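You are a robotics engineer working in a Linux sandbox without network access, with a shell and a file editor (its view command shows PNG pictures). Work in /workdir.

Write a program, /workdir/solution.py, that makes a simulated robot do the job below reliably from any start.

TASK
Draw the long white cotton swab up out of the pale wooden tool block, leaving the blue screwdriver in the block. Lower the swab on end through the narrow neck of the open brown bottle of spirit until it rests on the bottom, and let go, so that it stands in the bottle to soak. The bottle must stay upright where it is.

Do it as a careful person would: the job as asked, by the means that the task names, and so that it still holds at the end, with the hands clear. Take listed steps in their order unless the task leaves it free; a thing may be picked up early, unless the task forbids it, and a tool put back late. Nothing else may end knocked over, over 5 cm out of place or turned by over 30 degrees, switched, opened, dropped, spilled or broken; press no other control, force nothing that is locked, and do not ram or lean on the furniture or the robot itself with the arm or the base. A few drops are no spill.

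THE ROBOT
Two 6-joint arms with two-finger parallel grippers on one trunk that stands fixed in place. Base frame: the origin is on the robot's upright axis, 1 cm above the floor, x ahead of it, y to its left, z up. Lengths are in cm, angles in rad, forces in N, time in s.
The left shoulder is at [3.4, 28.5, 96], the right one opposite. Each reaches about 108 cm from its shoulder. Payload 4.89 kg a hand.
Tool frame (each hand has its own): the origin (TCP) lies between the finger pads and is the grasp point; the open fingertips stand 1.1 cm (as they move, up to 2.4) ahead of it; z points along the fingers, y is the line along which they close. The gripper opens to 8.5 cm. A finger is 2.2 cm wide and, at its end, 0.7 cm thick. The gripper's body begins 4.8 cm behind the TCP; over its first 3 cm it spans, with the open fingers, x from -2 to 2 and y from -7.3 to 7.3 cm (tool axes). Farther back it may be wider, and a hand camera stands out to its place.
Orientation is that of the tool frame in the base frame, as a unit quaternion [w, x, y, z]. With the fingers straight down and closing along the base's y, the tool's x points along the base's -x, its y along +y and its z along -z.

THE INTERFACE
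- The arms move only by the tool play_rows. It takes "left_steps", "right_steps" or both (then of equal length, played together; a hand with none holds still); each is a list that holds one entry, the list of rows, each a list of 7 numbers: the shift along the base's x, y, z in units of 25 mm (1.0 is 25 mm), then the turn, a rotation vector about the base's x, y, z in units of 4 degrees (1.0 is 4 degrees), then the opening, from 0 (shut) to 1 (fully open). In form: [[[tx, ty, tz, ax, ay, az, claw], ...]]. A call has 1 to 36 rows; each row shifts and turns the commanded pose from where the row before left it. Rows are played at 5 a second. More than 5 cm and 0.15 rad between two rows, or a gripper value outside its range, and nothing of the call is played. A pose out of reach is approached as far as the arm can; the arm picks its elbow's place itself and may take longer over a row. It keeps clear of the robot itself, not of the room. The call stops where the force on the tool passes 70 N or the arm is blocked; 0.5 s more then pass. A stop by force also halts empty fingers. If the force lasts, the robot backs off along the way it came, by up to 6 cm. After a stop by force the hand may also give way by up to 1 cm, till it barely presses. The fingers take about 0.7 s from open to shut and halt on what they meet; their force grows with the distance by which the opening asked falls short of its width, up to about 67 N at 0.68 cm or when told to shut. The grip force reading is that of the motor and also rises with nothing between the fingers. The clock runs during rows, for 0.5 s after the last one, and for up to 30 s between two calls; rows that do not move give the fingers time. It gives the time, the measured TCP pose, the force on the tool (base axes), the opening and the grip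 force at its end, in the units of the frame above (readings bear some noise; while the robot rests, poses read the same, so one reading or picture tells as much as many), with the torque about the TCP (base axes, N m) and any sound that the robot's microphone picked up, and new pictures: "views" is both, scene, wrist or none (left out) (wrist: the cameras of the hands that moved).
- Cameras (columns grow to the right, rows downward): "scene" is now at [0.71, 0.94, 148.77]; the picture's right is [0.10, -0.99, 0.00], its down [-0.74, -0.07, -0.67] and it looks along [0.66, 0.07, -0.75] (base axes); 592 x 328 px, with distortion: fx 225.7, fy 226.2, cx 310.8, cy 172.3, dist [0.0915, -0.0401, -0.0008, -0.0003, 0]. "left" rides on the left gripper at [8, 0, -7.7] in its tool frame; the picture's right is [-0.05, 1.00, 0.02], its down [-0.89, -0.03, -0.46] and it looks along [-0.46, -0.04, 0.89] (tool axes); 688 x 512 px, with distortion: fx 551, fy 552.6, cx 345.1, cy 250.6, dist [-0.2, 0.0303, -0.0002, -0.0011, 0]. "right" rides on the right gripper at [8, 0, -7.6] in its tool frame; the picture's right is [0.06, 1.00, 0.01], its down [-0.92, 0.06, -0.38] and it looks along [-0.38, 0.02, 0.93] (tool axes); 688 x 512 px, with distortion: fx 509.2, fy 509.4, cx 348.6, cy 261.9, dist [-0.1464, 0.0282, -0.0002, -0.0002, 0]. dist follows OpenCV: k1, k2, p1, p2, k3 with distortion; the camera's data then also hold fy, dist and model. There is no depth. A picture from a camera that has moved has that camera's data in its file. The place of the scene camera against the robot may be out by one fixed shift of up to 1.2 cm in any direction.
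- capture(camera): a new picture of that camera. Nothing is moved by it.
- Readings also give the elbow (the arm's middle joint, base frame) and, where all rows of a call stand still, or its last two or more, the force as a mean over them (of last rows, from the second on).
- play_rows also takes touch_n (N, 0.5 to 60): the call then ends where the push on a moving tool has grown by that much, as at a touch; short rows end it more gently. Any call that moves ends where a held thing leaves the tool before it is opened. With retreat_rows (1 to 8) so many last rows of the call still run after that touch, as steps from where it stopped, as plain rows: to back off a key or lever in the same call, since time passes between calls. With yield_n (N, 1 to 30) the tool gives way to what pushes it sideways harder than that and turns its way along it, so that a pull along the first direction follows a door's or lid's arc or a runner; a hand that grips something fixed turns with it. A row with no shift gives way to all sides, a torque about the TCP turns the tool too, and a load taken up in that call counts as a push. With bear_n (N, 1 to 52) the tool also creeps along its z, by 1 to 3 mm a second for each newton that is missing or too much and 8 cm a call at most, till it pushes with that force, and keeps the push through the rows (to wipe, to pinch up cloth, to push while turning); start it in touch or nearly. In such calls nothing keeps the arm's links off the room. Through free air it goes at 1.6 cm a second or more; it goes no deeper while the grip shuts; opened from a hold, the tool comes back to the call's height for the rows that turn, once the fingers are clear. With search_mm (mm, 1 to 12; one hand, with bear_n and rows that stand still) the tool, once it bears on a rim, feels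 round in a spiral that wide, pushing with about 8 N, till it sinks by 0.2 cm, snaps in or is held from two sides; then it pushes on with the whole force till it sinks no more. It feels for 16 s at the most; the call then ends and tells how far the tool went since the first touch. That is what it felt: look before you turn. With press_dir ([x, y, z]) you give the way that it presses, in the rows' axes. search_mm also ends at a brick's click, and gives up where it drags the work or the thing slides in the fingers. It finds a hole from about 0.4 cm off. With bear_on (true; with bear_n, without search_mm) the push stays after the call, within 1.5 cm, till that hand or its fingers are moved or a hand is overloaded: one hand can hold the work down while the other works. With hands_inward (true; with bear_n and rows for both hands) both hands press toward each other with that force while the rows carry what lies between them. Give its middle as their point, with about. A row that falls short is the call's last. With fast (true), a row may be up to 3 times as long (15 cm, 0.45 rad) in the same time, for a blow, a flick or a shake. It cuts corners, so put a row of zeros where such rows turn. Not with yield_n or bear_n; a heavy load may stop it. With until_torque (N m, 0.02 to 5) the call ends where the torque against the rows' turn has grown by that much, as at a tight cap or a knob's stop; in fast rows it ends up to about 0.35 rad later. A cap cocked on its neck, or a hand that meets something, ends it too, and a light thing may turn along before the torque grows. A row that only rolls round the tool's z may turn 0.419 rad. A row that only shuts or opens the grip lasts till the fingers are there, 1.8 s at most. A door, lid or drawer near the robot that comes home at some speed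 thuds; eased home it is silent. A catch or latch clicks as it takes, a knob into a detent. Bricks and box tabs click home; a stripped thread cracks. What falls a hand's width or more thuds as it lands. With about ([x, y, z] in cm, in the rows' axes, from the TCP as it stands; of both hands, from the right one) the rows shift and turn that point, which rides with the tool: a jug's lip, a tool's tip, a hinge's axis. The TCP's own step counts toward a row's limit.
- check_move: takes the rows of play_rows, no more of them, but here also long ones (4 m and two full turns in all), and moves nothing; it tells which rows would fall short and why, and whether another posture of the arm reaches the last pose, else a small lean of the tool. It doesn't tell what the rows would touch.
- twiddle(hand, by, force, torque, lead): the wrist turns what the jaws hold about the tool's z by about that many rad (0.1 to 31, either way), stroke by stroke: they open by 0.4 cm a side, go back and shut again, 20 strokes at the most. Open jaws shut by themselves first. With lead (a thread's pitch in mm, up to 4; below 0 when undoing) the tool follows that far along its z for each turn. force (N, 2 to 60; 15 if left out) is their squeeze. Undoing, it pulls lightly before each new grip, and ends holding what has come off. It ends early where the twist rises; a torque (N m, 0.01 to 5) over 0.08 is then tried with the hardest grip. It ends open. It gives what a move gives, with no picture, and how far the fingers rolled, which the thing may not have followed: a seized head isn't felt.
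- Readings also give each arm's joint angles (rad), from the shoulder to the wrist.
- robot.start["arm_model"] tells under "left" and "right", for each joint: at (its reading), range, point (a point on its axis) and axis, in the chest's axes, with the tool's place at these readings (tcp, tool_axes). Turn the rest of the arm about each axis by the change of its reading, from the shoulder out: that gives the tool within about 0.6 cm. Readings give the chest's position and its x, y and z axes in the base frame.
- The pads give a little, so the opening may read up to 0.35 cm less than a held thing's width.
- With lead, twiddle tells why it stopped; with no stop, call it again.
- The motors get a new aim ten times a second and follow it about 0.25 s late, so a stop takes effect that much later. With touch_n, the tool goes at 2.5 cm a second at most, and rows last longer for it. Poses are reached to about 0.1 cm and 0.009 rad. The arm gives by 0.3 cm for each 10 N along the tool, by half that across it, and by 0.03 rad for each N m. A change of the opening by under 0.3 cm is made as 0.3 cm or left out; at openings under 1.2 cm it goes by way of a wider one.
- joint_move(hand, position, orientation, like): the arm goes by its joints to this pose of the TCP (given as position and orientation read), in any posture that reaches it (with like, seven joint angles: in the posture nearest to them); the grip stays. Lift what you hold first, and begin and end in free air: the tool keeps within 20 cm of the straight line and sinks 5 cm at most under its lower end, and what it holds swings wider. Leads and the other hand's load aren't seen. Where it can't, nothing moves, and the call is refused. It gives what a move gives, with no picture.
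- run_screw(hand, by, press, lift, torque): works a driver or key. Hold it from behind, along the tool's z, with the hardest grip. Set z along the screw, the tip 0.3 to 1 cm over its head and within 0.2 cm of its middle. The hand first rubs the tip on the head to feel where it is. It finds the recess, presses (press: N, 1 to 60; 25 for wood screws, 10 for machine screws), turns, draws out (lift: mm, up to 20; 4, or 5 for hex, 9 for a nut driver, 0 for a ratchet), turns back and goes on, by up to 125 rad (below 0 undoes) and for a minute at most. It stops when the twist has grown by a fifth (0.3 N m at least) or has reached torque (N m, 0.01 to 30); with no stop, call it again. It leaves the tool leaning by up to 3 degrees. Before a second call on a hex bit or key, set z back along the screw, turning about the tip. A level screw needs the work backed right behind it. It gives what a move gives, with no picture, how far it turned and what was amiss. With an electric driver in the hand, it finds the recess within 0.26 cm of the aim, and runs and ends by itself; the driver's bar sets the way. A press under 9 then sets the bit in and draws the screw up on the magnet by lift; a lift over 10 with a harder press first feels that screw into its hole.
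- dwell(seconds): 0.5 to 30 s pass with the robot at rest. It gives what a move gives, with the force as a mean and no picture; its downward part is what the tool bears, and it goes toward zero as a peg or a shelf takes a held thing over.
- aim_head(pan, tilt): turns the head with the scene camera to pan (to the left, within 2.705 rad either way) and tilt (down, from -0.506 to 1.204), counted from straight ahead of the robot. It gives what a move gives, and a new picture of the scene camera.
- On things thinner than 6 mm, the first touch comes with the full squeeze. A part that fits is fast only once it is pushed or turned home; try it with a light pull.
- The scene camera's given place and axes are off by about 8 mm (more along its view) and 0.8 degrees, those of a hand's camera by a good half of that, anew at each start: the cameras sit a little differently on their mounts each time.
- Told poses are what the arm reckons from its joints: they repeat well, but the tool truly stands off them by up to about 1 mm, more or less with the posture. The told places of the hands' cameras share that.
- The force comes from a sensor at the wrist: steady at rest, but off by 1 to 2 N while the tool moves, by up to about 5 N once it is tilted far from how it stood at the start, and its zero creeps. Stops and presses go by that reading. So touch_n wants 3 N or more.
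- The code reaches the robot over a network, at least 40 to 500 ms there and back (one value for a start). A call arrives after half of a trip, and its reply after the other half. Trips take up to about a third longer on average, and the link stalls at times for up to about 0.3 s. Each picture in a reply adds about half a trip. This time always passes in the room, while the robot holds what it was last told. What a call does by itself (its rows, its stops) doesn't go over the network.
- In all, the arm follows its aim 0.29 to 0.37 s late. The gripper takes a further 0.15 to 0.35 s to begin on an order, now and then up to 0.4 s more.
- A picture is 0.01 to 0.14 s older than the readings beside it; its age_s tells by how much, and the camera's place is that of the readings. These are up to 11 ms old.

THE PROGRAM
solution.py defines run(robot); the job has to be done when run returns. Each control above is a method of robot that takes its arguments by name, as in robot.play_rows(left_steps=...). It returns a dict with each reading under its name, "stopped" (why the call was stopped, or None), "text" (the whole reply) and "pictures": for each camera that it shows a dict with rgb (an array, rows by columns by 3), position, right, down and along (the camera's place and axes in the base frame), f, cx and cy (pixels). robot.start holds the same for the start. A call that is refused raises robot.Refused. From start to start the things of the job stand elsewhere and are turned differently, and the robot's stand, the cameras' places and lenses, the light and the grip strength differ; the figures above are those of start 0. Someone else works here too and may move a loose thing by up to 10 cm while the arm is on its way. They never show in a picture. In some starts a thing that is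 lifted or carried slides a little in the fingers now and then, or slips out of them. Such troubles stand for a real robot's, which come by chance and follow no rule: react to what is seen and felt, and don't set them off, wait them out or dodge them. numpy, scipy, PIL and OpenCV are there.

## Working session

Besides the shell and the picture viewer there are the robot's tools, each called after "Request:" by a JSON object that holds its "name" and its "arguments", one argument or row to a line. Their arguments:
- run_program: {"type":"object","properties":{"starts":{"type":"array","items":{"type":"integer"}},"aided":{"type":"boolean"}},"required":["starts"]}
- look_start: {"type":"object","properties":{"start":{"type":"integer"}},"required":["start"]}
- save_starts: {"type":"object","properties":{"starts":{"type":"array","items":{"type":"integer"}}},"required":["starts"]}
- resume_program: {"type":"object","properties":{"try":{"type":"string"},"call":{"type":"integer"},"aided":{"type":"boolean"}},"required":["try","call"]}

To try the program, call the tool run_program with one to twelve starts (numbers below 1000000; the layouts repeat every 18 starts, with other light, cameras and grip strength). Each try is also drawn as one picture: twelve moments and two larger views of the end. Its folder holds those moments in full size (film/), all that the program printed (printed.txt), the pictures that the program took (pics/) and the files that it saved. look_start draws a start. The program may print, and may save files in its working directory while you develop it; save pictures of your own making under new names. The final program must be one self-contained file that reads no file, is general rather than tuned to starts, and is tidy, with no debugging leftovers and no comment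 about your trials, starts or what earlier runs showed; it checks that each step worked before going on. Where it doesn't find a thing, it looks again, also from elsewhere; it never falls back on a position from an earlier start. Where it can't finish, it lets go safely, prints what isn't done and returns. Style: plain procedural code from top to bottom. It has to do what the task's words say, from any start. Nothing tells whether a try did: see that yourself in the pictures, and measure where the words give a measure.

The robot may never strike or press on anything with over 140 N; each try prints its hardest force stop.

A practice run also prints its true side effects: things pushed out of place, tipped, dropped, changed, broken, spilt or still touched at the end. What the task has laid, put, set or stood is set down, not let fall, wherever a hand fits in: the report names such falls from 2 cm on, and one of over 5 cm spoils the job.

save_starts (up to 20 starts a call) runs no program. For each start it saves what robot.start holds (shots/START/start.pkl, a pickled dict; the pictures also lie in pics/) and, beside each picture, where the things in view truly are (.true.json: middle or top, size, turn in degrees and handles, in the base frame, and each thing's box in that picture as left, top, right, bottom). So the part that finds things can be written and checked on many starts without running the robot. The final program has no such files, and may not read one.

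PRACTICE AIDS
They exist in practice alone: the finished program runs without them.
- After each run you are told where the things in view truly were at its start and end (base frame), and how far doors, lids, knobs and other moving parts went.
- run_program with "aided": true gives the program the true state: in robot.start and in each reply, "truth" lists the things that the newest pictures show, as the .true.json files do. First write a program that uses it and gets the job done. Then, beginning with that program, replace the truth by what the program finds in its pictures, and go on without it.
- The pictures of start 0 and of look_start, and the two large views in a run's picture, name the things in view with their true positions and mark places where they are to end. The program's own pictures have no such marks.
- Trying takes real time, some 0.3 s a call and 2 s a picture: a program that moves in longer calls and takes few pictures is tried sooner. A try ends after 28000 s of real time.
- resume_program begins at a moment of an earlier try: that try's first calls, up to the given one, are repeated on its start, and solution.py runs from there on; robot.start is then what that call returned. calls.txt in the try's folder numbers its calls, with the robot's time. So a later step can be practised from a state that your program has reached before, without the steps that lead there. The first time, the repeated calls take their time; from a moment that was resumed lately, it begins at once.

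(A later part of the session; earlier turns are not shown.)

View /workdir/tmp/last_031.png

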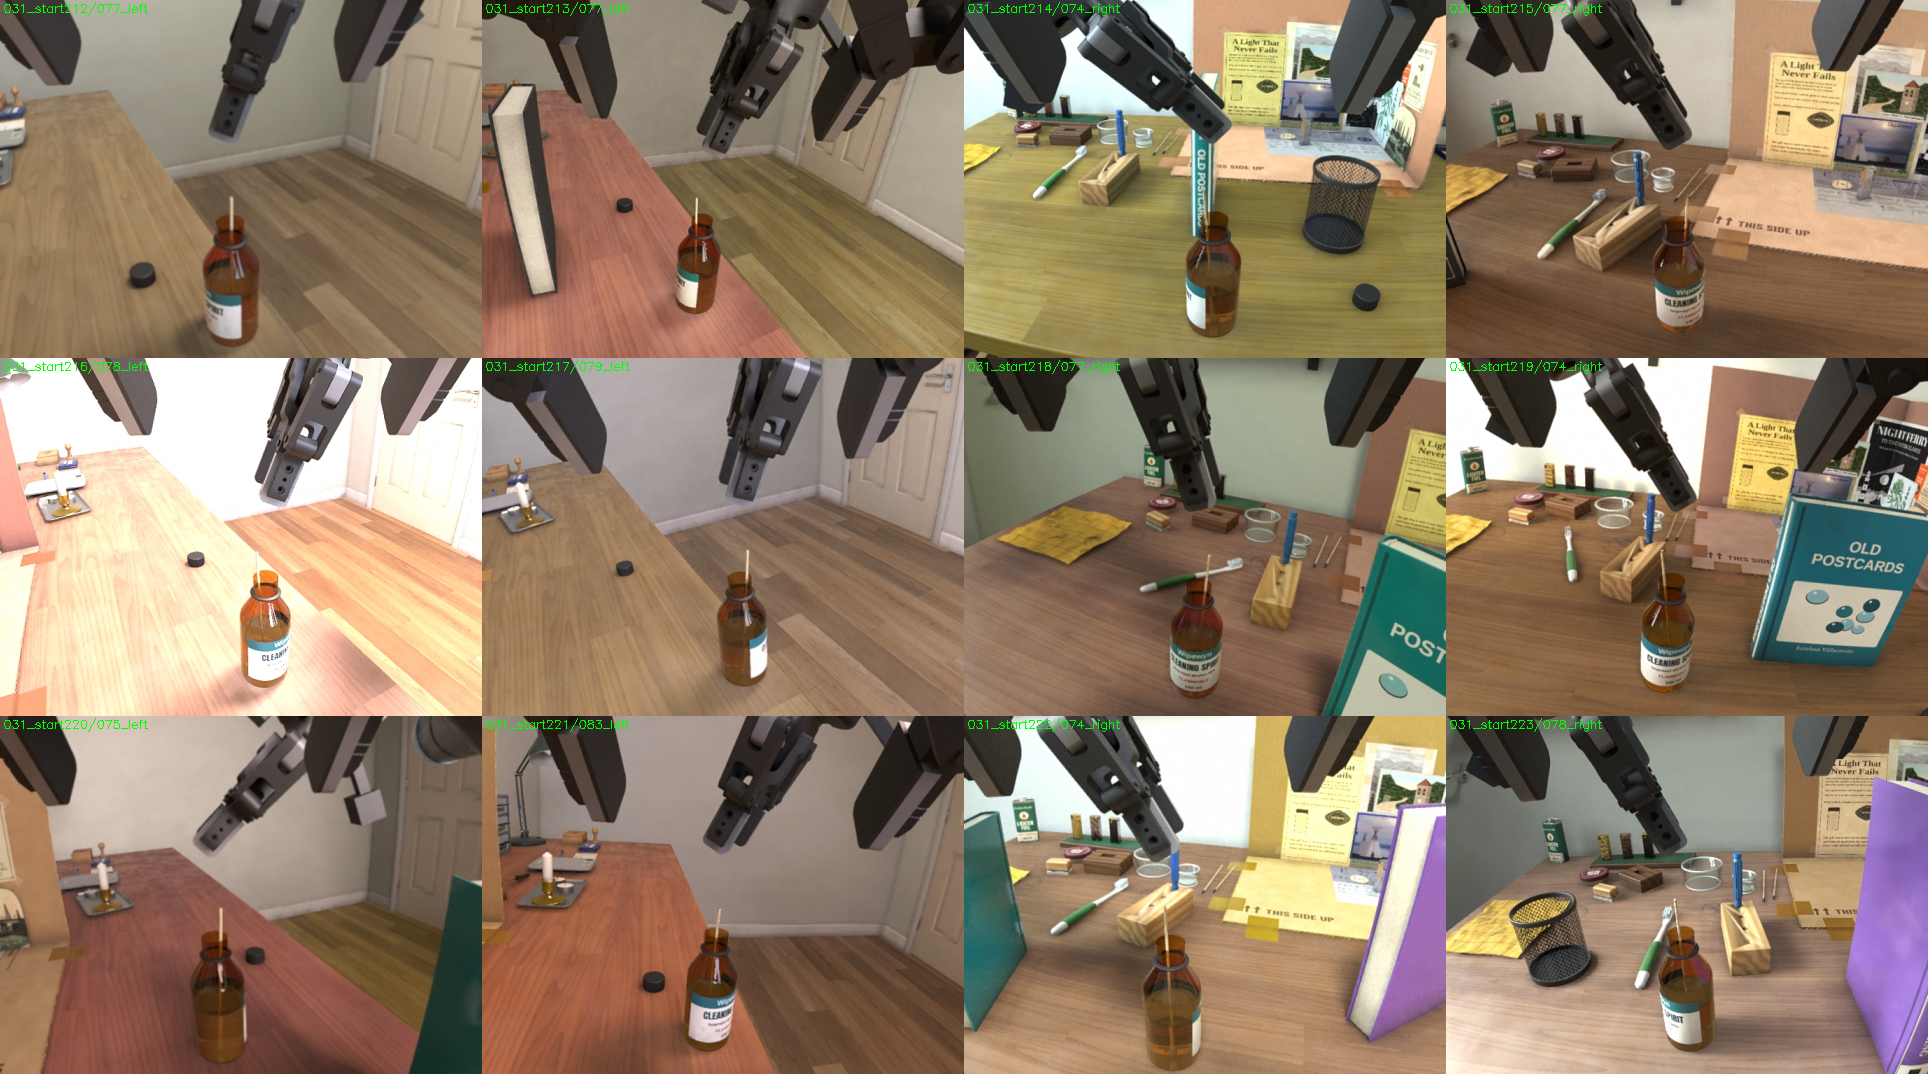

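View /workdir/tmp/last_030.png

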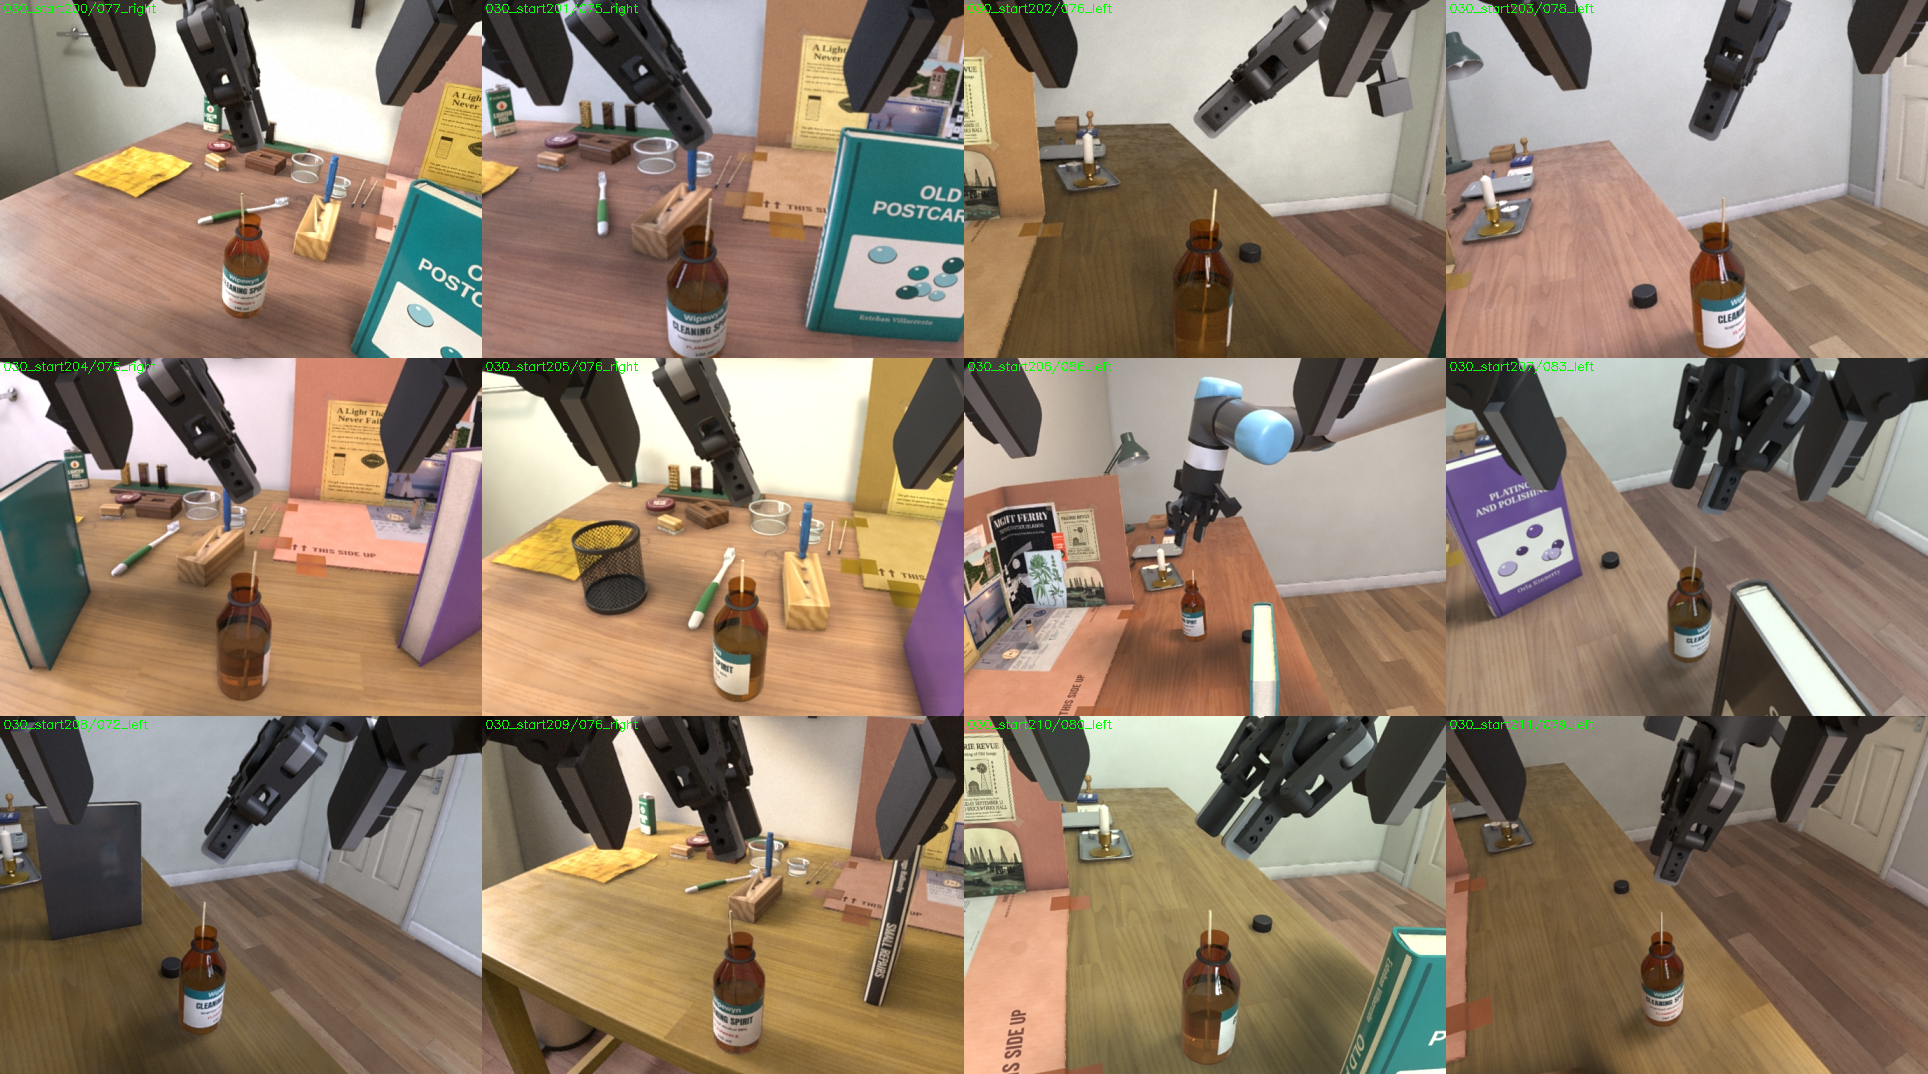

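```bash
cd /workdir && md5sum solution.py runs/03[01]_start*/solution.py | cut -c1-32 | sort | uniq -c; grep -nE 'open\(|truth|imwrite|pickle|np\.save' solution.py
```

```text
     25 956b95ef95589c96e1396e51b03cb45e
```

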